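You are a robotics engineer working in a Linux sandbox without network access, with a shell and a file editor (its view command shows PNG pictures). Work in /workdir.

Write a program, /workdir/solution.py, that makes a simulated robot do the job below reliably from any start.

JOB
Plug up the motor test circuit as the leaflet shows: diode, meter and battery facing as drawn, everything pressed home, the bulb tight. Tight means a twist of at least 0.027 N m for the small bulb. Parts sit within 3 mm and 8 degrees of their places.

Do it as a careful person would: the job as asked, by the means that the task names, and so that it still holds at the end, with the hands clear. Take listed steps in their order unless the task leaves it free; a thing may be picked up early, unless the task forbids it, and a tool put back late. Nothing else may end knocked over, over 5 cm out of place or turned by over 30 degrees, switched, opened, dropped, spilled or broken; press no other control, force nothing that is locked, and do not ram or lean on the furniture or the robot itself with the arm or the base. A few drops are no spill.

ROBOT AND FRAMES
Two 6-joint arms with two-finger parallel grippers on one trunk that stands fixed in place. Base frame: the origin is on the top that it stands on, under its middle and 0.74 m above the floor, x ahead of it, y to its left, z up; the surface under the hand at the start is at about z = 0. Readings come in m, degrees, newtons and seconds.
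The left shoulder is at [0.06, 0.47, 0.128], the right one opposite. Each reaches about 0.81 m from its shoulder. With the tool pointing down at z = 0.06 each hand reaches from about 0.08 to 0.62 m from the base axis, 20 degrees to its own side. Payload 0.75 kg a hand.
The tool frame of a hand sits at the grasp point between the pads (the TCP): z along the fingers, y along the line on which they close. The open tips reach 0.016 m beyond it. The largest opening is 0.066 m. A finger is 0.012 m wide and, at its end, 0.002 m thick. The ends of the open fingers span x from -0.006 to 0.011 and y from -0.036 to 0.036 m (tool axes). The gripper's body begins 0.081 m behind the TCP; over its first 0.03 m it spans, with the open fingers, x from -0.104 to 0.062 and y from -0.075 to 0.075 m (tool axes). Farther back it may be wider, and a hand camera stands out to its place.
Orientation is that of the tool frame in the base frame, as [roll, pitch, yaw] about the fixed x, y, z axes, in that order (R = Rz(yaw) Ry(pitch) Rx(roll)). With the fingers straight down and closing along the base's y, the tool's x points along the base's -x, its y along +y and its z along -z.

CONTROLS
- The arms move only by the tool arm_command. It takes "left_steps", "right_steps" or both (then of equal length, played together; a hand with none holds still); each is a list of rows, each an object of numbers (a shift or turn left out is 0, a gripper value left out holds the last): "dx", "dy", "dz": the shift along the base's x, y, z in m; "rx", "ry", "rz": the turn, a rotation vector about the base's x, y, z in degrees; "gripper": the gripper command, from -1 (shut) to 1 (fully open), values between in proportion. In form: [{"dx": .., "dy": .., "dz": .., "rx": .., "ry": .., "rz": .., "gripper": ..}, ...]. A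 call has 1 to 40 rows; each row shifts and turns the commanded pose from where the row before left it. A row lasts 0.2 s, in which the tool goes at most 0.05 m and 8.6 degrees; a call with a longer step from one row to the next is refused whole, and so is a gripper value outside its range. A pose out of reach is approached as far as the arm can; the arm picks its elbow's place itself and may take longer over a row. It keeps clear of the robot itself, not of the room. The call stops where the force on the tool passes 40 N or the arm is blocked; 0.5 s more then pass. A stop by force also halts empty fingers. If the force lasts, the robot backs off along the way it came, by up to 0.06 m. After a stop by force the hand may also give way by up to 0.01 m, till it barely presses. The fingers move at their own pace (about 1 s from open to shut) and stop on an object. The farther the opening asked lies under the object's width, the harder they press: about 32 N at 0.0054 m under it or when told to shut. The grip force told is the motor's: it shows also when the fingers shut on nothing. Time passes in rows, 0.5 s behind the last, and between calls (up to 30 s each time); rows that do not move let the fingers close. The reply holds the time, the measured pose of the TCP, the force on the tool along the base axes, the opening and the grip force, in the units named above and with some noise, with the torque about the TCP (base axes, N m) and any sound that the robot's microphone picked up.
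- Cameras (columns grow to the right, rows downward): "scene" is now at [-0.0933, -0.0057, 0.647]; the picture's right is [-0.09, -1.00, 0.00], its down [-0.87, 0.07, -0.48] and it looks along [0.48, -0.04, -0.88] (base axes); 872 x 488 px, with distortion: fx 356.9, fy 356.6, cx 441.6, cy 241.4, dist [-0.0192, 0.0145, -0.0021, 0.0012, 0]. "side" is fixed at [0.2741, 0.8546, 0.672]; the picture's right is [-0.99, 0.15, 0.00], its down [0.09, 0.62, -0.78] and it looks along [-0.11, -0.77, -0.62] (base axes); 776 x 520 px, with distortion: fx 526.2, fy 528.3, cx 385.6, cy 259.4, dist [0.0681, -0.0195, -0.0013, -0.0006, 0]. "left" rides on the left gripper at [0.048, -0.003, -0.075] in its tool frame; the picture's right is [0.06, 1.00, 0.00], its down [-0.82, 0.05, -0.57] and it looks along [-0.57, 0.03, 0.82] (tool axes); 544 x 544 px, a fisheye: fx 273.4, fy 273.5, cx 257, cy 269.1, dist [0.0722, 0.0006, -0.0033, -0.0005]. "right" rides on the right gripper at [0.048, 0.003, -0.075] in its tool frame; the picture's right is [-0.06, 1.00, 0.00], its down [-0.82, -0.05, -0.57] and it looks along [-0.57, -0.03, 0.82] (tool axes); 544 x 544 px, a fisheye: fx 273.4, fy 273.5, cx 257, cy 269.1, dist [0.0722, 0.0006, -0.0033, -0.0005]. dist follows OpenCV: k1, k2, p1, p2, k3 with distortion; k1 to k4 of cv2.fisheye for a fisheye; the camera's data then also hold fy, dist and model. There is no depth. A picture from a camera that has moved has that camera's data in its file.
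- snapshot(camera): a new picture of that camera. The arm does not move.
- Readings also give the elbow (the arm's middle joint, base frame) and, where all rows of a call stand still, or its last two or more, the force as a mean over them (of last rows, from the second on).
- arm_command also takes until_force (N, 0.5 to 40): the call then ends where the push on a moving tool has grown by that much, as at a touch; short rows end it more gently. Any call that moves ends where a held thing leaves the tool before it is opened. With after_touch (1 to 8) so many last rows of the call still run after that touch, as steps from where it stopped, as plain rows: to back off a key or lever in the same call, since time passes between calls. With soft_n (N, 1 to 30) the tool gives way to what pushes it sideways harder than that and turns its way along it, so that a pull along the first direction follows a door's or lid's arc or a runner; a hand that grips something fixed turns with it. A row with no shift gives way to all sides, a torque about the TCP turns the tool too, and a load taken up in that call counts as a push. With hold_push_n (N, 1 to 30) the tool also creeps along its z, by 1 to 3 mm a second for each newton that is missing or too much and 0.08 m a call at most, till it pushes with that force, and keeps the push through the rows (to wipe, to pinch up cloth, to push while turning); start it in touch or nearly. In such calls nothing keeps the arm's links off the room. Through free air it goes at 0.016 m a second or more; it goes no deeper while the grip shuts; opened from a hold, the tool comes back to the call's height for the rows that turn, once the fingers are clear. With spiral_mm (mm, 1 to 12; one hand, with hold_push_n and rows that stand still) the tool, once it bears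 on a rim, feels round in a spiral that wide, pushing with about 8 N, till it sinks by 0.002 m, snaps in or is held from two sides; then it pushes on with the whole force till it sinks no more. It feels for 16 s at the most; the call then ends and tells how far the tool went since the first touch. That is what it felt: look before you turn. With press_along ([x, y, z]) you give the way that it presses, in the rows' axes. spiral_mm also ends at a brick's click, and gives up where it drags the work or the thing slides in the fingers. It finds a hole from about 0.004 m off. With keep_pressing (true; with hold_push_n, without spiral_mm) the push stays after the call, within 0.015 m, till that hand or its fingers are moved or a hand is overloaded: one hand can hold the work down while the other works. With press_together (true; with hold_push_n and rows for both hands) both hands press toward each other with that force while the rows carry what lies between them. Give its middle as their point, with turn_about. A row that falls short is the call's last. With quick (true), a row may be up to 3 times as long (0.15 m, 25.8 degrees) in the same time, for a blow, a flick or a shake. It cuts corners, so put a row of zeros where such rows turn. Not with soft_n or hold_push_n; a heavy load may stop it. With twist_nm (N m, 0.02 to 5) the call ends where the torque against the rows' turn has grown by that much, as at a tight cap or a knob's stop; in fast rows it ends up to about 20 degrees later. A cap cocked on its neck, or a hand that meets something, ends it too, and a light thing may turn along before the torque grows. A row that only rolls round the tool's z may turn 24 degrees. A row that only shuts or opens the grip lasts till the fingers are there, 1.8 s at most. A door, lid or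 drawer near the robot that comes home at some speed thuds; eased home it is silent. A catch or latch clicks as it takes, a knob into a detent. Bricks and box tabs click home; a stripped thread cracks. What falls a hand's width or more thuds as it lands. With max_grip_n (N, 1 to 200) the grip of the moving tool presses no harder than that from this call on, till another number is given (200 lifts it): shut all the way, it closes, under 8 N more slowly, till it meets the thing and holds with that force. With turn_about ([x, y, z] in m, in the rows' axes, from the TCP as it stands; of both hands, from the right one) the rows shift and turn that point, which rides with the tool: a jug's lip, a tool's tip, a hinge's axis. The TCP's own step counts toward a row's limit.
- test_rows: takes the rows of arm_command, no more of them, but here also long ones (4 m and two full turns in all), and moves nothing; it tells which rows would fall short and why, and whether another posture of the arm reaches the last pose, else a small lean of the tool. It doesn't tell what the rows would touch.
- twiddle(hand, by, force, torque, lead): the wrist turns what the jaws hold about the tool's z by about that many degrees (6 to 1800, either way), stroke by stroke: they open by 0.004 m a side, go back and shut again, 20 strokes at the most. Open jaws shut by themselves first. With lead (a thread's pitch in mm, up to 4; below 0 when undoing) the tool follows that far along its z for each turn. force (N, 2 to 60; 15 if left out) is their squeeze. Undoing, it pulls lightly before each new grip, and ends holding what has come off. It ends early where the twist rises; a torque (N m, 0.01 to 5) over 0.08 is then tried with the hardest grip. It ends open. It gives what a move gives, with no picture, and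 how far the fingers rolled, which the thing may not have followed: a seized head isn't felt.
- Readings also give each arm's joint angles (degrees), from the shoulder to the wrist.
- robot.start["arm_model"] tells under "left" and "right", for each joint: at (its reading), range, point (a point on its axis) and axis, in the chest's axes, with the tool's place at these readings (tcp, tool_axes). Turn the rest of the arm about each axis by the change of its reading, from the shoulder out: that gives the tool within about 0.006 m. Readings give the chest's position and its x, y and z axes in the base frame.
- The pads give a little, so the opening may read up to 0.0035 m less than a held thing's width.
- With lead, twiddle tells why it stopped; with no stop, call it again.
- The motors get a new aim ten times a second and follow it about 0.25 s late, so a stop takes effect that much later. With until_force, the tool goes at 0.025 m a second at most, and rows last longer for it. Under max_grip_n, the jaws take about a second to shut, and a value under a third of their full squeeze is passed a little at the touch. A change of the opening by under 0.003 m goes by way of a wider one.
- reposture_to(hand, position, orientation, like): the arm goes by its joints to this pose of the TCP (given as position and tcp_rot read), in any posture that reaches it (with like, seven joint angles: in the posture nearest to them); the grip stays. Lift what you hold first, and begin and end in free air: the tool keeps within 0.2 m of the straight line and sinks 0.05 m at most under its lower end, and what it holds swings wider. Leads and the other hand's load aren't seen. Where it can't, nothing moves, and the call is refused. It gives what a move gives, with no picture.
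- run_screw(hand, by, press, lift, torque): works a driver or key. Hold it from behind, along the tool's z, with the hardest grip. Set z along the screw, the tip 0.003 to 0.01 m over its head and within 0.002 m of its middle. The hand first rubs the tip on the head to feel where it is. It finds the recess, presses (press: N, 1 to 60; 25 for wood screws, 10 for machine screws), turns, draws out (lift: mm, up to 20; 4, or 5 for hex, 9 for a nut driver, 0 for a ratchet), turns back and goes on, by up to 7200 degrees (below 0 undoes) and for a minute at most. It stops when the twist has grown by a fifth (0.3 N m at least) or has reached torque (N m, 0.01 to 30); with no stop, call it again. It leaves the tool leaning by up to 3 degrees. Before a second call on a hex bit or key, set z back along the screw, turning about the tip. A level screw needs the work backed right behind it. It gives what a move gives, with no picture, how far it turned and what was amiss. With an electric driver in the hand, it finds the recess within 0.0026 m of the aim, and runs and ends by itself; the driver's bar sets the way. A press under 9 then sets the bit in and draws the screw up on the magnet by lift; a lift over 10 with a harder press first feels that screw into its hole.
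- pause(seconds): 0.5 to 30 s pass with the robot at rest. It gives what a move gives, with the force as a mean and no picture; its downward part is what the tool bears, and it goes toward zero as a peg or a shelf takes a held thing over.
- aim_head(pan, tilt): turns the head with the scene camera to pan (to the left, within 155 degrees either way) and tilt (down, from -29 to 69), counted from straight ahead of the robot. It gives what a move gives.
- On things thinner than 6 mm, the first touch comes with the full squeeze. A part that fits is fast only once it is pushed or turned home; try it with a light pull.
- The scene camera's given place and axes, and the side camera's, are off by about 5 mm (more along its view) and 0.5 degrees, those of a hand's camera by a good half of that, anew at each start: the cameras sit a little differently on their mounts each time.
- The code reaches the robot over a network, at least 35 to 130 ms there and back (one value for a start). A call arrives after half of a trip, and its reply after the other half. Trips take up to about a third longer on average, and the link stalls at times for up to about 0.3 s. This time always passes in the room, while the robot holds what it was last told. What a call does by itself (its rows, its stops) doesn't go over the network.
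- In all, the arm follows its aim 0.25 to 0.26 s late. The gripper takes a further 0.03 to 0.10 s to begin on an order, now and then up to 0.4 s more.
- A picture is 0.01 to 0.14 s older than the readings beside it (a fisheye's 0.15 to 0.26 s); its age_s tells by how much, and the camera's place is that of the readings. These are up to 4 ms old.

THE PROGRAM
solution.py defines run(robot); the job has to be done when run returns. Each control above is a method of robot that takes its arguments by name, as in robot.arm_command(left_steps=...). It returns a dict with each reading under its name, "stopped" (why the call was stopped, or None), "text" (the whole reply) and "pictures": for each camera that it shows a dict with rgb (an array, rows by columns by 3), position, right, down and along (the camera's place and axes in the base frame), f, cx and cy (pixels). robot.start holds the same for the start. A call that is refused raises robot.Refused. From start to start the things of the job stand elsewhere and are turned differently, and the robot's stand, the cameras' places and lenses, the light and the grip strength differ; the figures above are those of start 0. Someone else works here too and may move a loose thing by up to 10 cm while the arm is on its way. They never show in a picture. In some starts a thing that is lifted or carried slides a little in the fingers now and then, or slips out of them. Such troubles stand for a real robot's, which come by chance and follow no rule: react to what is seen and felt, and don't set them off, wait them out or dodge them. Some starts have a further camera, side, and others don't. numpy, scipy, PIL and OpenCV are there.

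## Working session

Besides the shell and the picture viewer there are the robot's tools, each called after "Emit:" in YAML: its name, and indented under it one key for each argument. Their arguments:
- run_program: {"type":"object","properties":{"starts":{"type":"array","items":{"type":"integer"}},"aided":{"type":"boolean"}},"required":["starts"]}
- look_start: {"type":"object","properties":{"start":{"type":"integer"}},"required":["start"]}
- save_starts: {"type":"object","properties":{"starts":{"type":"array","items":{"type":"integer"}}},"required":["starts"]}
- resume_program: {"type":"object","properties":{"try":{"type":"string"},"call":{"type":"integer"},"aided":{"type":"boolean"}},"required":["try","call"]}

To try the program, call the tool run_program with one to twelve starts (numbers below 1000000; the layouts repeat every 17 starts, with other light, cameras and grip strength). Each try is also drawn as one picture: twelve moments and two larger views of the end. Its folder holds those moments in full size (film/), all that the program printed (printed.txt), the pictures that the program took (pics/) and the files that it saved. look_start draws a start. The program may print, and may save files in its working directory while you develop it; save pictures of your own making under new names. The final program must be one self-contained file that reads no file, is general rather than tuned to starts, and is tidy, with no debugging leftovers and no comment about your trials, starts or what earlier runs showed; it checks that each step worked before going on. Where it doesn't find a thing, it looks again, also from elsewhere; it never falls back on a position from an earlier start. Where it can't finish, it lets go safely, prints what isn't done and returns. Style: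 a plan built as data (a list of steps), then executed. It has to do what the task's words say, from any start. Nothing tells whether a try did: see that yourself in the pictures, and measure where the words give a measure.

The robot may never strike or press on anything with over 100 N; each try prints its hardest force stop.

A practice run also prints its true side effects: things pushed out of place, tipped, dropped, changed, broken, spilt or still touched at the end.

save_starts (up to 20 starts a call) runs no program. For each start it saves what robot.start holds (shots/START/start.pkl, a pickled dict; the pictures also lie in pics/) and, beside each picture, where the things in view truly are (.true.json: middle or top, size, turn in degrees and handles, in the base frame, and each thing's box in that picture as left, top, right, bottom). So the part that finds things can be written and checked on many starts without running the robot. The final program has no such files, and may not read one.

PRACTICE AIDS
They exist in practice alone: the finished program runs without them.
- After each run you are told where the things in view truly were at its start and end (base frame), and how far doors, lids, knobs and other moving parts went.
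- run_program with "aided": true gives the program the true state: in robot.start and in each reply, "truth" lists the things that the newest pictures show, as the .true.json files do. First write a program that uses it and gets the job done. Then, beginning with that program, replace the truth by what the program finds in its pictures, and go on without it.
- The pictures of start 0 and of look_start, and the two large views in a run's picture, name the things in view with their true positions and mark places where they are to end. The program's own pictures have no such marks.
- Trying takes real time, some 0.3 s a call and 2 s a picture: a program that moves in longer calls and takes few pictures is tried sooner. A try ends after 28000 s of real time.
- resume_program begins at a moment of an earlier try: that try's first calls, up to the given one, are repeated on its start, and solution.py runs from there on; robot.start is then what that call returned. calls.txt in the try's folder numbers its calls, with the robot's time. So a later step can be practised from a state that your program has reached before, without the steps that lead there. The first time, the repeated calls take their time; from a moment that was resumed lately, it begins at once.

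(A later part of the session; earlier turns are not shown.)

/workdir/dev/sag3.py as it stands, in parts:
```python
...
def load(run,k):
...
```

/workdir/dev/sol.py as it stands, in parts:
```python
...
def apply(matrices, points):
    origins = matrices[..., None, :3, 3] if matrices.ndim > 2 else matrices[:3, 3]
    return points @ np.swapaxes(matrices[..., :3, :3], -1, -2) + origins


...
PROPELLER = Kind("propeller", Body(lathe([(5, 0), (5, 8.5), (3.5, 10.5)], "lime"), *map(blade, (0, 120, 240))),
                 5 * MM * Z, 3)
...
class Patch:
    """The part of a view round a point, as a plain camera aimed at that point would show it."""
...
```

```bash
cd /workdir; cat runs/018_start1/trace.txt | cut -c1-250 | grep -v "glide\|grip left 28" | head -70;  grep glide runs/018_start1/trace.txt | head -14
```

```text
161   0.0 [([0.29, -0.015, 0.042], -90.0, 2, 0.022), ([0.291, -0.016, 0.071], 100.0, 2, 0.057)]
162 320.6 STROKE 0 9.9 open 14.2 turned 224 [ 1.6 32.5 73.7] Tz 0.04 [-9.5, 20.6, 2.7] None [([0.29, -0.015, 0.042], -90.0, 2, 0.022), ([0.291, -0.016, 0.07], -125.0, 2, 0.056)]
173 339.9   grip left 0.0 -> 14.2 9.5 moved [-0.2  0.   0.1] [-0.  -0.1  0. ]
173 339.9 at [ 1.3 33.1 78. ] [([0.291, -0.015, 0.043], -90.0, 2, 0.022), ([0.291, -0.016, 0.07], -125.0, 2, 0.056)]
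174 341.5 pushed [ 1.4 32.9 77.8]
175 348.0    ! arm_command ['stopped in row 17 (left hand): the torque grew by the amount asked; the commanded pose is now the measured one']
175 348.0 STROKE 1 9.3 open 13.1 turned 152 [ 2.3 32.4 66.6] Tz -0.12 [0.3, -1.2, 0.7] None [([0.29, -0.015, 0.042], -90.0, 0, 0.022), ([0.291, -0.015, 0.069], 101.0, 0, 0.055)]
186 363.9   grip left 0.0 -> 14.2 9.6 moved [-0.4  0.   0. ] [ 0.1  0.1 -0. ]
186 363.9 at [ 1.7 33.1 81.8] [([0.291, -0.015, 0.043], -90.0, 1, 0.022), ([0.291, -0.015, 0.07], 101.0, 1, 0.055)]
187 365.5 pushed [ 1.7 32.1 81.3]
188 376.0 STROKE 2 9.5 open 13.0 turned 320 [ 2.5 31.9 66.8] Tz 0.03 [6.8, -14.2, 14.0] None [([0.291, -0.015, 0.042], -90.0, 1, 0.022), ([0.291, -0.016, 0.068], 172.0, 1, 0.053)]
199 394.9   grip left 0.0 -> 14.2 9.4 moved [0.7 0.9 0.2] [0. 0. 0.]
199 394.9 at [ 1.6 33.5 80.3] [([0.291, -0.015, 0.042], -90.0, 1, 0.022), ([0.291, -0.015, 0.068], 172.0, 1, 0.054)]
200 397.0 pushed [ 1.7 33.  80.1]
201 405.3    ! arm_command ['stopped in row 27 (left hand): the torque grew by the amount asked; the commanded pose is now the measured one']
201 405.3 STROKE 3 9.5 open 13.3 turned 262 [-1.  32.9 67.2] Tz -0.07 [-7.7, 17.5, -0.2] None [([0.291, -0.015, 0.042], -90.0, 1, 0.022), ([0.291, -0.016, 0.067], -79.0, 1, 0.053)]
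212 422.8   grip left 0.0 -> 14.2 9.1 moved [ 0.6 -0.3  0.4] [0. 0. 0.]
212 422.8 at [ 1.7 32.9 81.3] [([0.291, -0.015, 0.044], -90.0, 2, 0.024), ([0.291, -0.016, 0.069], -79.0, 2, 0.054)]
213 424.4 pushed [ 2.  30.8 79.9]
214 425.5    ! arm_command ['stopped in row 3 (left hand): the torque grew by the amount asked; the commanded pose is now the measured one']
214 425.5 STROKE 4 9.7 open 14.0 turned 7 [ 1.4 30.8 79.5] Tz -0.07 [3.6, -7.2, 2.4] None [([0.291, -0.016, 0.044], -90.0, 4, 0.022), ([0.291, -0.018, 0.068], -72.0, 4, 0.053)]
225 437.9   grip left 0.0 -> 14.2 9.6 moved [-0.1  0.5  0.2] [0. 0. 0.]
225 437.9 at [ 1.8 34.3 78.5] [([0.291, -0.016, 0.045], -90.0, 4, 0.023), ([0.292, -0.017, 0.069], -72.0, 4, 0.054)]
226 439.6 pushed [ 2.3 32.6 77.8]
227 442.0    ! arm_command ['stopped in row 6 (left hand): the torque grew by the amount asked; the commanded pose is now the measured one']
227 442.0 STROKE 5 9.1 open 14.2 turned 40 [ 0.9 31.3 75.6] Tz -0.09 [4.9, -9.9, 4.5] None [([0.291, -0.016, 0.044], -90.0, 5, 0.022), ([0.29, -0.018, 0.068], -74.0, 5, 0.053)]
238 454.7   grip left 0.0 -> 13.9 19.0 moved [-0.9 -0.9 -0.5] [0. 0. 0.]
238 454.7 at [ 1.4 32.3 80.6] [([0.291, -0.016, 0.044], -90.0, 5, 0.023), ([0.291, -0.018, 0.069], -74.0, 5, 0.054)]
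239 456.3 pushed [ 1.7 31.8 80.2]
240 458.9    ! arm_command ['stopped in row 6 (left hand): the torque grew by the amount asked; the commanded pose is now the measured one']
240 458.9 STROKE 6 18.8 open 13.9 turned 45 [ 0.4 31.5 78.7] Tz -0.06 [5.0, -10.5, 5.3] None [([0.29, -0.016, 0.044], -90.0, 5, 0.022), ([0.29, -0.018, 0.068], -73.0, 5, 0.053)]
251 472.3   grip left 0.0 -> 13.7 32.7 moved [0.4 0.1 0.1] [0. 0. 0.]
251 472.3 at [ 1.4 32.3 80.6] [([0.291, -0.016, 0.044], -90.0, 4, 0.023), ([0.291, -0.017, 0.069], -74.0, 4, 0.054)]
252 473.9 pushed [ 1.5 32.1 80.2]
253 478.3    ! arm_command ['stopped in row 11 (left hand): the torque grew by the amount asked; the commanded pose is now the measured one']
253 478.3 STROKE 7 32.7 open 11.4 turned 104 [-5.1 32.6 78.5] Tz -0.1 [4.7, -10.5, 5.7] None [([0.291, -0.016, 0.043], -90.0, 4, 0.022), ([0.292, -0.017, 0.067], -78.0, 4, 0.053)]
264 492.1   grip left 0.0 -> 13.7 32.8 moved [ 0.4  0.3 -0. ] [0. 0. 0.]
264 492.1 at [ 1.2 33.2 81.3] [([0.291, -0.016, 0.043], -90.0, 3, 0.022), ([0.291, -0.017, 0.068], -78.0, 3, 0.053)]
265 493.8 pushed [ 1.3 33.1 81.1]
266 499.2    ! arm_command ['stopped in row 17 (left hand): the held thing left the tool; the commanded pose is now the measured one']
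266 499.2 STROKE 8 23.6 open 0.0 turned 143 [-5.8 35.5 80.3] Tz 0.0 [5.1, -8.9, 5.6] None [([0.292, -0.017, 0.045], -90.0, 11, 0.022), ([0.294, -0.022, 0.069], -73.0, 11, 0.054)]
165 324.4   glide left 40 err [ 1.1 -2.6 -1.2] [-0.4 -0.1 -0.5] dq [-0.02, 0.5, -0.69, 0.07, -0.17, -0.51]
166 325.1   glide left 8 err [-0.4  0.1  1. ] [ 0.1 -0.2 -0.1] dq [0.12, -0.11, 0.0, -0.24, 0.06, 0.01]
168 334.1   glide left 20 err [0.3 0.7 2.2] [-0.1 -0.   0.2] dq [-0.07, -0.31, 0.13, 0.04, 0.03, 0.16]
169 335.4   glide left 14 err [ 0.2 -0.2  0.5] [-0.3  0.1 -0.1] dq [-0.07, -0.13, 0.14, 0.17, -0.21, -0.15]
170 336.6   glide left 8 err [ 0.4 -0.2 -0.8] [ 0.1  0.2 -0.1] dq [-0.08, 0.31, -0.4, 0.13, 0.3, -0.15]
171 337.4   glide left 3 err [ 0.3  0.2 -1. ] [ 0.3  0.  -0.1] dq [-0.0, 0.24, -0.23, -0.1, 0.23, -0.05]
178 351.4   glide left 40 err [ 1.  -2.5 11.2] [-1.2 -0.5 -0.1] dq [-0.01, -0.58, -1.09, 0.09, 0.34, -0.1]
179 352.1   glide left 5 err [ 0.3 -0.   0.6] [-0.3 -0.2  0.3] dq [0.0, -0.29, 0.4, -0.09, -0.44, 0.26]
181 357.6   glide left 17 err [ 0.7 -0.   3.3] [-0.4 -0.3  0.1] dq [-0.05, -0.44, 0.16, -0.05, -0.21, 0.09]
182 359.0   glide left 15 err [ 0.9 -0.3 -0.2] [-0.  -0.   0.1] dq [-0.07, 0.14, -0.21, 0.01, 0.02, 0.06]
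183 360.2   glide left 8 err [-1.7  0.1 -0.5] [ 0.2  0.2 -0.4] dq [0.13, 0.07, -0.03, 0.09, 0.26, -0.25]
184 360.9   glide left 4 err [0.4 0.3 1.2] [ 0.2 -0.1 -0.1] dq [0.01, 0.03, -0.29, -0.16, 0.36, -0.04]
191 379.4   glide left 40 err [-0.6  0.1  2.7] [-0.6 -0.1 -0.3] dq [0.01, -0.69, 0.72, 0.11, -0.61, -0.29]
192 380.7   glide left 11 err [1.  0.5 1. ] [-0.2 -0.4  0.1] dq [-0.03, -0.36, 0.46, -0.25, -0.45, 0.05]
```

```bash
cd /workdir/dev; (timeout 900 python3 evplan.py "range(17)" > /tmp/evplan.txt 2>&1 &) ; cat dbg.py | head -40; python3 - <<'E'
import json,glob
for f in sorted(glob.glob('/workdir/shots/0/pics/*scene*.true.json'))[:1]:
    d=json.load(open(f))
    for x in (d if isinstance(d,list) else d.get('things',d)):
        if 'prop' in str(x.get('name')) or 'knob' in str(x.get('name')) or 'bulb' in str(x.get('name')):print(x)
E
cat > x3.py <<'E'
from dbg import *
import sol
ims=[]
for s in (1,2):
    place,V=pickle.load(open(f'/workdir/runs/013_start{s}/prop.pkl','rb'))
    for v in V[:4]:
        v.rgb=cv2.imdecode(v.rgb,1)
        p=Patch(v,apply(place,PROPELLER.core),0.018);im=(255*np.clip(p.light**.4545*.9,0,1)**.8).astype(np.uint8)
        ims.append(cv2.resize(im,(390,390),interpolation=cv2.INTER_CUBIC))
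while len(ims)%4:ims.append(ims[0]*0)
cv2.imwrite('/workdir/v/a.png',np.vstack([np.hstack(ims[i:i+4]) for i in range(0,len(ims),4)])[:,:,::-1])
E
python3 x3.py
```

```text
from ds import *
class R:pass
def setup(k):
    st=pickle.load(open(f'/workdir/shots/{k}/start.pkl','rb'));O=pickle.load(open(f'/workdir/data/s{k}.pkl','rb'))[0]['O']
    r=R();r.start=st;rig=Rig(r);stand=shift([-O[0,3],-O[1,3],0])
    for a in rig.arms:a.base=stand;a.q=a.aim=a.joints_for(parking(a))
    return rig,Space(rig,stand)
if __name__=='__main__':
  for k in(0,1):
    rig,sp=setup(k)
    for arm in rig.arms:
      for (i,j) in((0,0),(0,3),(1,1),(2,0),(2,3)):
        for yaw in(0,90):
            T=shift(SOCKETS[i,j]+.06*Z)@about(Z,arm.side*yaw*DEG)@DOWN
            if not np.isfinite(arm.strain(T)):continue
            q=arm.joints_for(T);busy=joined([hand_solid(.03).at(shift(-d*Z)@T) for d in(0,.02,.04)]+[LIMB.at(arm.base@arm.links(q)[1])]);t=time.process_time()
            w=rig.other(arm);W=sp.watchpoint(w,SOCKETS[i,j]+.015*Z,busy)
            print(k,arm.hand,i,j,yaw,None if W is None else((W@w.eye)[:3,3]-SOCKETS[i,j],W[:3,2],W[:3,0]),'%.2f'%(time.process_time()-t))
{'name': 'bulb holder', 'centre': [0.441, 0.416, 0.01], 'size': [0.036, 0.02, 0.04], 'yaw': -153.0, 'tilt': 90, 'foot_top_z': [0.0, 0.02], 'box': [226, 173, 246, 191]}
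{'name': 'small bulb', 'centre': [0.219, -0.01, 0.026], 'size': [0.015, 0.015, 0.028], 'yaw': -97.0, 'tilt': 0, 'foot_top_z': [0.012, 0.041], 'box': [428, 249, 435, 259]}
{'name': 'control knob', 'centre': [0.131, 0.142, 0.008], 'size': [0.022, 0.022, 0.015], 'yaw': -17.0, 'tilt': 0, 'foot_top_z': [0.0, 0.015], 'box': [346, 300, 359, 314]}
{'name': 'test propeller', 'centre': [0.224, -0.27, 0.027], 'size': [0.058, 0.062, 0.01], 'yaw': -90.0, 'tilt': 0, 'foot_top_z': [0.022, 0.033], 'box': [549, 228, 582, 257]}Traceback (most recent call last):
  File "/workdir/dev/x3.py", line 11, in <module>
    cv2.imwrite('/workdir/v/a.png',np.vstack([np.hstack(ims[i:i+4]) for i in range(0,len(ims),4)])[:,:,::-1])
                                   ~~~~~~~~~^^^^^^^^^^^^^^^^^^^^^^^^^^^^^^^^^^^^^^^^^^^^^^^^^^^^^^
    return _nx.concatenate(arrs, 0, dtype=dtype, casting=casting)
           ~~~~~~~~~~~~~~~^^^^^^^^^^^^^^^^^^^^^^^^^^^^^^^^^^^^^^^
ValueError: need at least one array to concatenate
```

View /workdir/v/a.png

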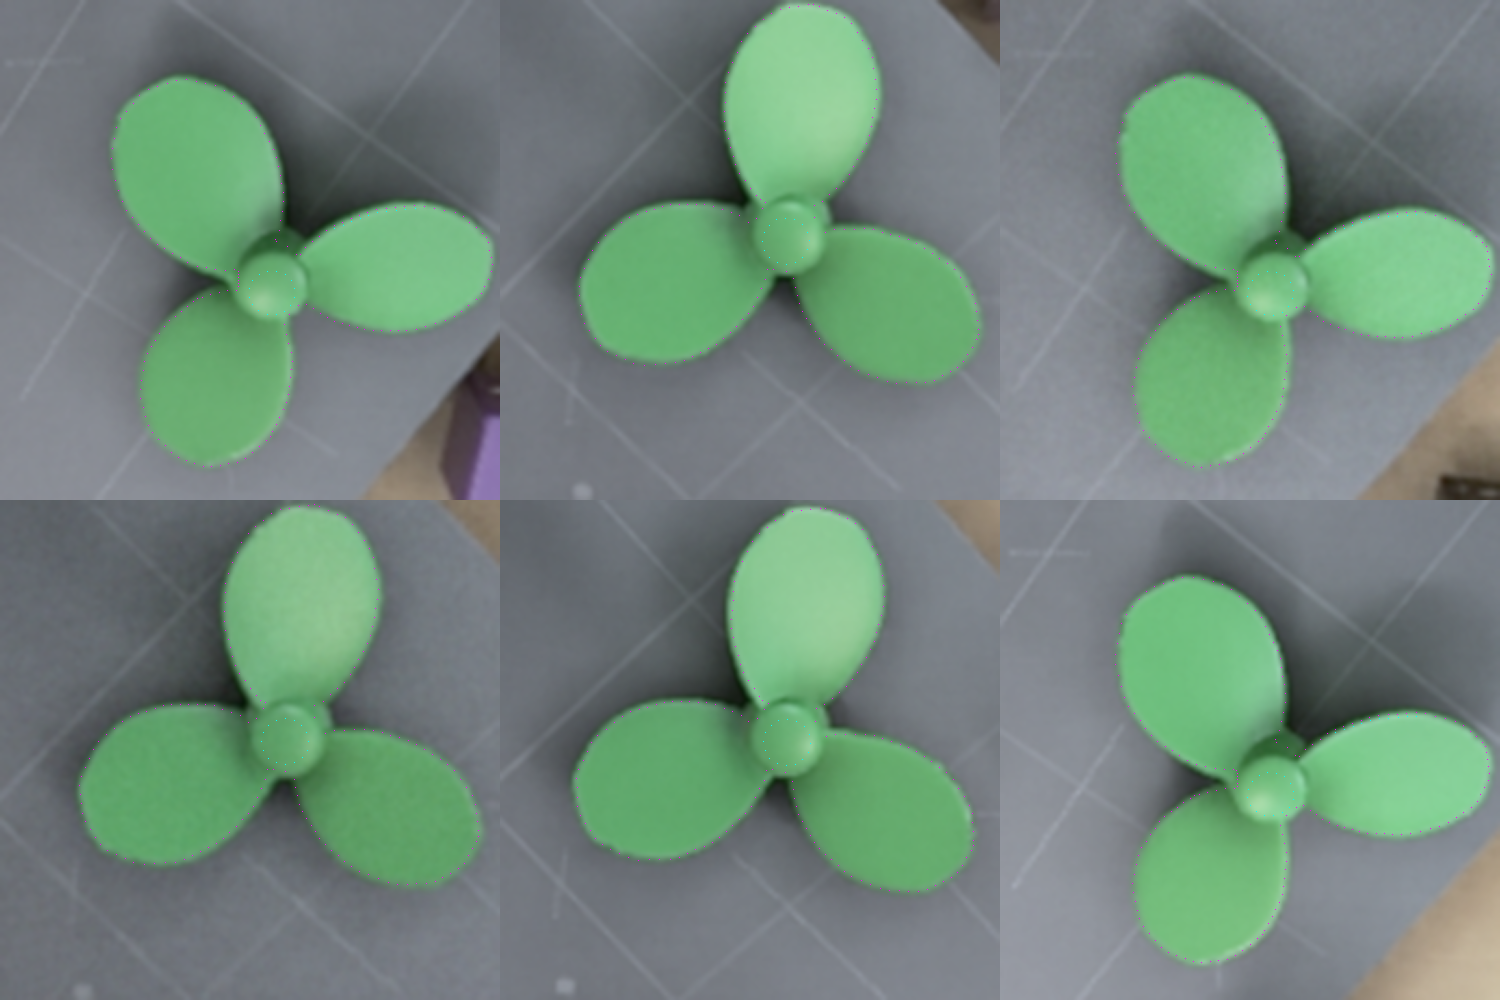

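```bash
cd /workdir; for s in 1 2; do sed -n '/===== propeller/,$p' runs/013_start$s/trace.txt | cut -c1-230 | head -28; done; cd dev; cat > x3.py <<'E'
from dbg import *
import glob,re
ims=[]
for s in (1,2):
  for f in sorted(glob.glob(f'/workdir/runs/013_start{s}/d/*.pkl')):
    d=pickle.load(open(f,'rb'))
    if d[0]!='propeller' or 'search' in f or len(d[1])>1:continue
    v=d[1][0];v.rgb=cv2.imdecode(v.rgb,1);place=d[-1]
    p=Patch(v,apply(place,PROPELLER.core),0.004);im=(255*np.clip(p.light**.4545*.9,0,1)**.8).astype(np.uint8)
    im=cv2.resize(im,(390,390),interpolation=cv2.INTER_CUBIC);cv2.putText(im,f[-26:],(2,12),0,.42,(255,0,0));ims.append(im)
ims=ims[:8]
while len(ims)%4:ims.append(ims[0]*0)
cv2.imwrite('/workdir/v/a.png',np.vstack([np.hstack(ims[i:i+4]) for i in range(0,len(ims),4)])[:,:,::-1])
E
python3 x3.py
```

```text
593 952.3 ===== propeller 0 1 cpu 118 wall 1411
593 952.3  route propeller 2 66 cost 1.7 r/w10/l0/c0.0+1.5/g6.5 r/w10/l0/c0.0+0.2/g6.5
594 955.6   follow right 2 q [ 55. -28. 144.   3.  61. -13.] err [ 1.1  1.3 -3.9] [-0.5  0.5 -0.1]
595 956.8   grip right 23.0 -> 23.1 0.0 moved [-0.   0.1  0.6] [-0.2 -0.2 -0.5]
596 956.8  refit #102 propeller moved [-0.1  0.1  0.3] [ 0.1  0.3 -0. ] score 478 share 0.94 len 203
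596 956.8  refit #103 propeller moved [-0.   0.1  0.1] [ 0.1  0.1 -0. ] score 502 share 0.93 len 222
597 958.8   glide right 29 err [ 1.1 -0.4 -0.3] [-0.3  0.1  0.1] dq [-0.33, 0.38, -0.19, -0.05, 0.12, -0.35]
598 959.9   glide right 8 err [-0.1 -0.1  0.7] [-0.1 -0.4 -0.4] dq [0.47, -0.26, 0.02, -0.49, 0.13, 1.12]
599 960.7   glide right 5 err [ 0.4  0.3 -0.1] [ 0.5 -0.   0.2] dq [-0.37, -0.23, 0.2, 0.36, -0.43, -0.83]
600 962.2   grip right 0.0 -> 11.1 32.7 moved [-0.1  0.   0.5] [ 0.7 -1.7  0.7]
601 964.2   glide right 45 err [-0.9  2.2 -2. ] [ 0.1  0.1 -0.2] dq [0.53, 0.51, 0.1, 0.13, -0.61, 0.72]
602 964.2   registered 3 [-1.   0.2 -0.8]
602 964.2  inhand #104 propeller moved(tool) [-0.  -0.3 -1.6] [-10.7   1.4   6. ] score 186 share 0.94 len 111
602 964.2  route propeller 1 73 cost 0.4 r/w10/l0/c0.0+0.0/g5.0 r/w10/l10/c0.0+0.4/g6.5
603 969.2   follow left 1 q [ -8. -27. 106.   0. 100.  -8.] err [ 0.2  0.1 -1.3] [ 0.1 -0.3 -0.2]
604 972.2   follow right 2 q [62. 34. 55. -7. 85. -4.] err [ 1.1 -1.4  0.4] [0.2 0.2 0.3]
605 972.2   registered 5 [-0.2 -2.   0.2]
605 972.2  inhand #105 propeller moved(tool) [-0.1 -0.1 -0.3] [-1.3 -0.6  0.1] score 195 share 0.95 len 113
606 973.7   glide right 9 err [-0.4 -0.2  0. ] [-0.2 -0.  -0.2] dq [0.06, 0.08, -0.14, -0.09, 0.26, 0.21]
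607 974.9   glide right 8 err [-0.   0.7  1. ] [-0.1 -0.  -0. ] dq [0.07, 0.22, -0.57, -0.08, 0.42, 0.01]
608 975.6   glide right 5 err [-0.3  0.1  0.5] [ 0.3 -0.2 -0.1] dq [0.06, -0.29, 0.44, -0.09, -0.44, 0.3]
609 978.8    ! arm_command ['the right tool went since the first touch: [-0.0001, -0.0004, -0.0007]', 'heard: snap', 'stopped in row 1 (right hand): it sank and bears again, or is held from two sides; the commanded pose is now the
609 978.8   bear right 15 {'spiral_mm': 3} snap went [-0.2 -1.4 -7.8] [ 2.2 -1.2  0.3] open 10.7 part z 96.8
610 979.7   grip right 23.0 -> 22.6 0.0 moved [-0.  -0.   0.1] [ 1.2 -0.8  1.2]
611 981.5   glide right 55 err [0.7 1.4 9.9] [ 1.2 -0.2 -0.1] dq [-0.12, -0.44, -1.13, 0.29, 0.42, -0.03]
612 981.5   registered 7 [ 0.5 -1.1 -0.8]
612 981.5  refit #106 propeller moved [-0.3  0.9  0.7] [-0.8 -0.2 -0.7] score 477 share 0.90 len 220
613 985.5   follow right 1 q [ -9. -27. 106.   3.  97. -10.] err [-0.6  1.  -1.8] [0.  0.3 0.4]
```

View /workdir/v/a.png

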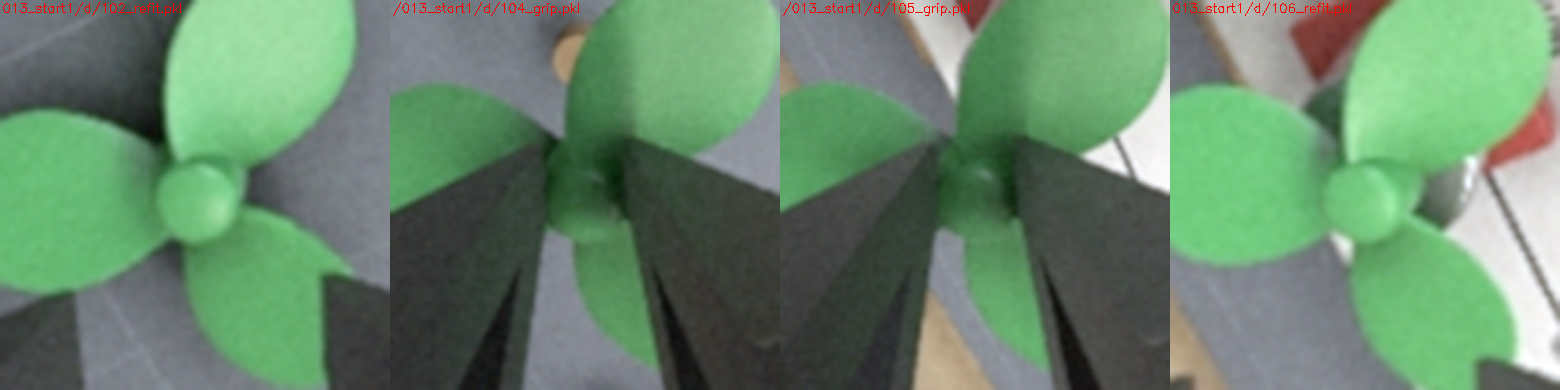

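```bash
sleep 200; cat /tmp/evplan.txt | wc -l; grep -c inf /tmp/evplan.txt; grep inf /tmp/evplan.txt | grep -v propeller; awk '{for(i=1;i<=NF;i++)if($i=="cost"&&$(i+1)>9&&$(i+1)!="inf")print}' /tmp/evplan.txt | cut -c1-220
```

```text
253
20
 7 bulb          a  17 b 396 tilt  90 cost inf t 0.0 0.2 0.3 [-83.598 398.08    7.775]
 9 bulb          a  46 b 396 tilt   0 cost inf t 0.0 0.4 0.4 [-173.454  346.548   18.155]
16 bulb          a 252 b 396 tilt   0 cost inf t 0.0 0.3 0.2 [-144.806 -108.584   30.112]
16 link          a   1 b 676 tilt  89 cost 10.6 t 0.0 0.3 0.5 l/w22/l29/c1.6+3.8 r/w32/l88/c0.1+0.0 l/w14/l78/c0.1+0.0 l/w14/l0/c0.1+0.0
```

```bash
cd /workdir; grep -n "SETBACK\|=====" runs/013_start2/trace.txt | cut -c1-250; n=$(grep -n "would meet" runs/013_start2/trace.txt | head -1 | cut -d: -f1); sed -n "$((n-32)),$((n+14))p" runs/013_start2/trace.txt | cut -c1-250
```

```text
133:137 249.1 ===== bulb holder 1 1 cpu 51 wall 342
184:198 348.9 SETBACK the right arm was stopped: out of reach
188:199 348.9 SETBACK no free way for the right arm
189:199 348.9 SETBACK the bulb holder could not be set in its place
190:199 348.9 SETBACK no free way for the right arm
199:    log('=====',step.kind.name,step.row,step.column,'cpu %.0f wall %.0f'%(time.process_time(),time.time()-T0));checkpoint(m,self,step);return f(self,step)
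168 301.2   grip left 66.0 -> 66.0 0.1 moved [-0.4 -0.1  0. ] [ 0.1 -0.2  2. ]
169 304.4   follow left 1 q [ 48.  11. 100.  10.  58.  42.] err [-1.5  3.6  2.4] [0.2 0.1 0.3]
171 307.0   follow left 1 q [ 56.  41.  53.  -5. 104.  85.] err [ 0.8 -2.4 -0.4] [-0.5 -0.3 -0.1]
172 307.0  search #23 bulb holder at [ 35.7 162.   30.8] tilt 180 score 238 share 0.84 cpu 1.6
172 307.0  route bulb holder 88 717 cost 3.8 l/w36/l14/c0.3+0.3/g6.5 r/w20/l102/c0.5+0.0/g5.0 r/w20/l0/c0.5+0.0/g6.5
173 314.3   follow left 2 q [ 59.  33.  71. -11.  90. -28.] err [-0.7  0.3  0.2] [ 0.1 -0.5  0.3]
174 315.3   grip left 49.0 -> 49.0 0.1 moved [-0.   0.4 -3.2] [ 0. -0.  0.]
175 315.3  refit #24 bulb holder moved [2.2 0.1 0.4] [ 0.4  0.4 -0.1] score 205 share 0.99 len 133
175 315.3  refit #25 bulb holder moved [ 2.1  0.1 -0. ] [ 0.4 -0.3  0.1] score 204 share 0.88 len 153
176 317.4   glide left 30 err [-1.2 -0.5 -0.1] [0.  0.  0.2] dq [0.12, 0.01, 0.01, 0.09, 0.06, 0.28]
177 318.7   glide left 8 err [ 0.  -0.3 -0.4] [ 0.2 -0.2 -0.1] dq [0.13, 0.14, -0.13, -0.26, 0.1, 0.12]
178 319.5   glide left 4 err [-0.2 -0.  -0.9] [-0.1  0.1 -0.2] dq [-0.03, 0.02, 0.15, 0.11, -0.21, -0.27]
179 321.0   grip left 0.0 -> 34.8 33.1 moved [0.3 0.4 0.5] [-0.1 -0.   0.1]
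180 323.1   glide left 45 err [-0.4  0.2 -0.4] [ 0.1  0.1 -0.3] dq [0.05, 0.04, 0.04, -0.04, 0.06, -0.27]
181 323.1   registered 14 [-1.5  0.  -0.5]
181 323.1  inhand #26 bulb holder moved(tool) [ 0.8 -0.2 -0.9] [ 0.9 -0.6  0.4] score 179 share 0.85 len 103
182 327.2   follow left 2 q [ 55.  13.  91.  65.  40. -35.] err [-1.3 -1.7  3.1] [-0.2 -0.2 -0.1]
183 327.2  inhand #27 bulb holder moved(tool) [ 0.5 -0.1 -0.8] [-0.4 -1.  -0.2] score 171 share 0.92 len 92
184 331.7   follow right 1 q [ 31.   8. 129. 116.  84. -10.] err [ 0.6  0.5 -1.6] [-0.1  0.2 -0.2]
185 332.9   grip right 30.0 -> 30.0 0.1 moved [-0.   0.2  0.1] [-0.2  0.1 -0.8]
186 332.9  refit #28 bulb holder moved [-0.5 -0.1  0.5] [ 0.5 -0.   0.3] score 168 share 0.84 len 112
187 335.0   glide right 30 err [-0.5  0.1 -1.3] [-0.   0.5 -0.2] dq [0.17, 0.03, 0.36, 0.48, -0.06, -0.04]
188 335.8   glide right 1 err [-0.3  0.2  1.3] [ 0.2 -0.2  0.4] dq [-0.04, 0.09, -0.31, -0.26, 0.34, 0.12]
189 336.6   glide right 1 err [0.4 0.5 0.8] [ 0.  -0.4  0.1] dq [-0.01, 0.04, -0.28, -0.17, -0.02, -0.09]
190 336.6  refit #29 bulb holder moved [-0.5  0.1  0. ] [0.5 0.1 0.3] score 162 share 0.84 len 115
191 338.3   glide right 14 err [-0.3 -0.9 -1.2] [-0.4  0.3 -0.3] dq [-0.02, -0.32, 0.46, 0.06, -0.46, 0.14]
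192 339.5   glide right 8 err [-0.5  0.2  1.3] [ 0.  -0.4  0.1] dq [0.03, -0.15, -0.12, -0.18, -0.05, -0.11]
193 340.3   glide right 3 err [ 0.3 -0.1  0.1] [0.1 0.1 0.2] dq [-0.1, 0.17, -0.15, -0.13, 0.29, 0.12]
194 341.4   grip right 0.0 -> 18.7 33.1 moved [ 0.1  0.1 -0. ] [1.6 0.9 0.9]
195 342.4   grip left 46.0 -> 45.8 0.0 moved [-0.1  0.2  0. ] [-0.   0.1 -0. ]
196 344.2   glide left 55 err [-0.1  0.6  1.7] [-0.2 -0.2 -0.1] dq [-0.08, -0.18, 0.03, 0.2, 0.11, -0.3]
197 344.2  inhand #30 bulb holder moved(tool) [1.2 0.2 1.3] [-0.   0.1 -0.1] score 151 share 0.85 len 114
198 348.9    ! arm_command ['right hand out of reach, approached as far as the arm can: row 19 (row 19: the arm would meet the other arm; short by 0.006 m and 4.0 degrees)']
198 348.9 SETBACK the right arm was stopped: out of reach
199 348.9   registered 6 [ 1.3 -0.5 -0.4]
199 348.9  inhand #31 bulb holder moved(tool) [-0.7 -0.1  2.6] [ 0.5 -0.1  0.5] score 156 share 0.80 len 116
199 348.9  route bulb holder 1 719 cost 0.0 r/w20/l20/c0.0+0.0/g5.0 r/w20/l0/c0.0+0.0/g6.5
199 348.9 SETBACK no free way for the right arm
199 348.9 SETBACK the bulb holder could not be set in its place
199 348.9 SETBACK no free way for the right arm
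199 348.9 Traceback (most recent call last):
  File "solution.py", line 23, in run
    try:w.carry_out(step)
        ~~~~~~~~~~~^^^^^^
  File "/workdir/dev/trace.py", line 42, in <lambda>
    f=getattr(owner,name);setattr(owner,name,functools.wraps(f)(lambda *a,**k:g(f,*a,**k)))
                                                                              ~^^^^^^^^^^
```

```bash
cd /workdir; grep -A3 "  bear" runs/01[123]_start*/trace.txt -h | grep "bear\|glide" | cut -c1-200; grep -h "inhand" runs/01[123]_start*/trace.txt | awk '{print $5,$6,$(NF-4),$(NF-2),$NF}' | sed 's/moved(tool)//' | sort | awk '{printf "%s; ",$0}'; echo; grep -h " search" runs/013_start*/trace.txt | sed 's/.*#[0-9]* //; s/ at \[.*\]//; s/cpu.*//' | sort | awk '{printf "%s; ",$0}'
```

```text
158 278.6   bear right 22 {'spiral_mm': 3} snap went [  1.8  -0.4 -15.8] [ 0.8 -1.1 -0.2] open 18.9 part z 35.7
160 281.3   glide right 55 err [0.5 2.7 7.6] [ 1.3 -0.6  0.3] dq [0.08, -0.79, -0.13, 0.01, -0.56, -0.18]
178 313.6   bear left 5 {'spiral_mm': 3} - went [ 2.1 -1.1 -8.3] [-0.2 -0.5 -0.3] open 14.2 part z 63.7
181 332.1   glide left 55 err [ 0.6 -1.7  7.5] [-0.8 -0.4  0. ] dq [0.04, -0.31, -0.87, -0.04, 0.26, 0.05]
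377 612.0   bear right 22 {'spiral_mm': 3} snap went [  0.8   1.3 -15.2] [ 1.  -0.6 -0.4] open 29.0 part z 35.7
379 614.7   glide right 55 err [1.8 1.8 4.1] [ 0.7 -0.6  0. ] dq [-0.01, -0.44, -0.31, -0.19, -0.19, 0.04]
399 656.1   bear right 22 {'spiral_mm': 3} snap went [  0.    0.7 -12.6] [ 0.9  0.3 -0.1] open 20.7 part z 56.3
401 658.9   glide right 55 err [1.7 2.7 3.9] [ 0.9 -0.5 -0.2] dq [0.01, -0.31, -0.27, 0.54, -0.33, -0.21]
590 949.2   bear left 22 {'spiral_mm': 3} snap went [ -2.3   0.9 -17. ] [-1.9 -0.7  0.3] open 33.1 part z 35.4
592 952.3   glide left 55 err [ 1.2 -2.9 10.8] [-1.1 -0.8  0. ] dq [0.09, -0.35, -1.4, -0.14, 0.39, 0.1]
609 978.8   bear right 15 {'spiral_mm': 3} snap went [-0.2 -1.4 -7.8] [ 2.2 -1.2  0.3] open 10.7 part z 96.8
611 981.5   glide right 55 err [0.7 1.4 9.9] [ 1.2 -0.2 -0.1] dq [-0.12, -0.44, -1.13, 0.29, 0.42, -0.03]
bulb  73 0.99 31; bulb  81 0.97 31; bulb holder 148 0.93 122; bulb holder 151 0.85 114; bulb holder 156 0.80 116; bulb holder 156 0.92 120; bulb holder 171 0.92 92; bulb holder 179 0.85 103; bulb holder 227 0.91 146; bulb holder 295 0.94 147; knob  108 0.95 94; knob  192 1.00 94; motor  315 0.83 190; motor  360 0.88 192; motor  371 0.95 208; motor  395 0.92 209; propeller  186 0.94 111; propeller  195 0.95 113; speed control 225 0.84 106; speed control 242 0.85 106; speed control 302 0.98 108; speed control 315 0.97 104; speed control 316 0.93 124; speed control 330 0.86 126; 
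battery tilt 10 score 442 share 0.80 ; battery tilt 96 score 461 share 0.83 ; bulb holder tilt 122 score -153 share 0.22 ; bulb holder tilt 180 score 238 share 0.84 ; bulb holder tilt 90 score -155 share 0.23 ; bulb holder tilt 90 score -70 share 0.33 ; bulb holder tilt 90 score 365 share 0.90 ; bulb tilt 0 score -54 share 0.25 ; bulb tilt 0 score 126 share 1.00 ; bulb tilt 0 score 142 share 1.00 ; bulb tilt 180 score -50 share 0.17 ; bulb tilt 180 score -56 share 0.24 ; bulb tilt 180 score -57 share 0.20 ; bulb tilt 180 score -60 share 0.22 ; bulb tilt 180 score 19 share 0.41 ; bulb tilt 74 score 39 share 0.59 ; bulb tilt 90 score 21 share 0.41 ; bulb tilt 90 score 38 share 0.55 ; bulb tilt 90 score 60 share 0.62 ; bulb tilt 90 score 9 share 0.40 ; diode tilt 1 score 365 share 0.94 ; diode tilt 1 score 415 share 0.94 ; fuse tilt 1 score 324 share 0.91 ; fuse tilt 92 score 379 share 0.82 ; knob tilt 0 score 159 share 0.87 ; knob tilt 0 score 208 share 0.95 ; knob tilt 105 score -6 share 0.48 ; knob tilt 122 score 48 share 0.58 ; knob tilt 90 score -10 share 0.42 ; knob tilt 90 score -18 share 0.38 ; knob tilt 90 score -21 share 0.39 ; knob tilt 90 score -29 share 0.35 ; knob tilt 90 score -37 share 0.37 ; knob tilt 90 score -39 share 0.39 ; knob tilt 90 score -54 share 0.21 ; knob tilt 90 score -57 share 0.33 ; knob tilt 90 score 0 share 0.44 ; knob tilt 90 score 11 share 0.46 ; knob tilt 90 score 15 share 0.48 ; knob tilt 90 score 16 share 0.48 ; knob tilt 90 score 19 share 0.47 ; knob tilt 90 score 2 share 0.41 ; knob tilt 90 score 3 share 0.48 ; knob tilt 90 score 5 share 0.31 ; knob tilt 90 score 70 share 0.55 ; knob tilt 90 score 72 share 0.58 ; knob tilt 90 score 74 share 0.54 ; knob tilt 90 score 78 share 0.71 ; link tilt 0 score 259 share 0.93 ; link tilt 101 score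 -6 share 0.38 ; link tilt 180 score -14 share 0.34 ; link tilt 180 score -29 share 0.36 ; link tilt 180 score -30 share 0.32 ; link tilt 180 score -32 share 0.27 ; link tilt 180 score -41 share 0.35 ; link tilt 180 score -53 share 0.35 ; link tilt 180 score -64 share 0.30 ; link tilt 180 score -7 share 0.38 ; link tilt 180 score -97 share 0.24 ; link tilt 90 score -128 share 0.18 ; link tilt 90 score -58 share 0.30 ; link tilt 90 score -66 share 0.29 ; link tilt 90 score -80 share 0.30 ; link tilt 90 score -91 share 0.27 ; link tilt 90 score 104 share 0.60 ; link tilt 90 score 159 share 0.65 ; link tilt 90 score 231 share 0.82 ; link tilt 90 score 281 share 0.86 ; link tilt 90 score 295 share 0.88 ; link tilt 90 score 298 share 0.82 ; link tilt 90 score 329 share 0.93 ; link tilt 96 score -94 share 0.26 ; meter tilt 0 score 513 share 0.94 ; meter tilt 0 score 636 share 0.98 ; motor tilt 95 score 474 share 0.85 ; motor tilt 95 score 496 share 0.81 ; propeller tilt 179 score 494 share 0.92 ; propeller tilt 180 score 500 share 0.93 ; resistor tilt 90 score 326 share 0.73 ; resistor tilt 90 score 342 share 0.82 ; speed control tilt 145 score 339 share 0.88 ; speed control tilt 90 score 390 share 0.86 ; 
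```

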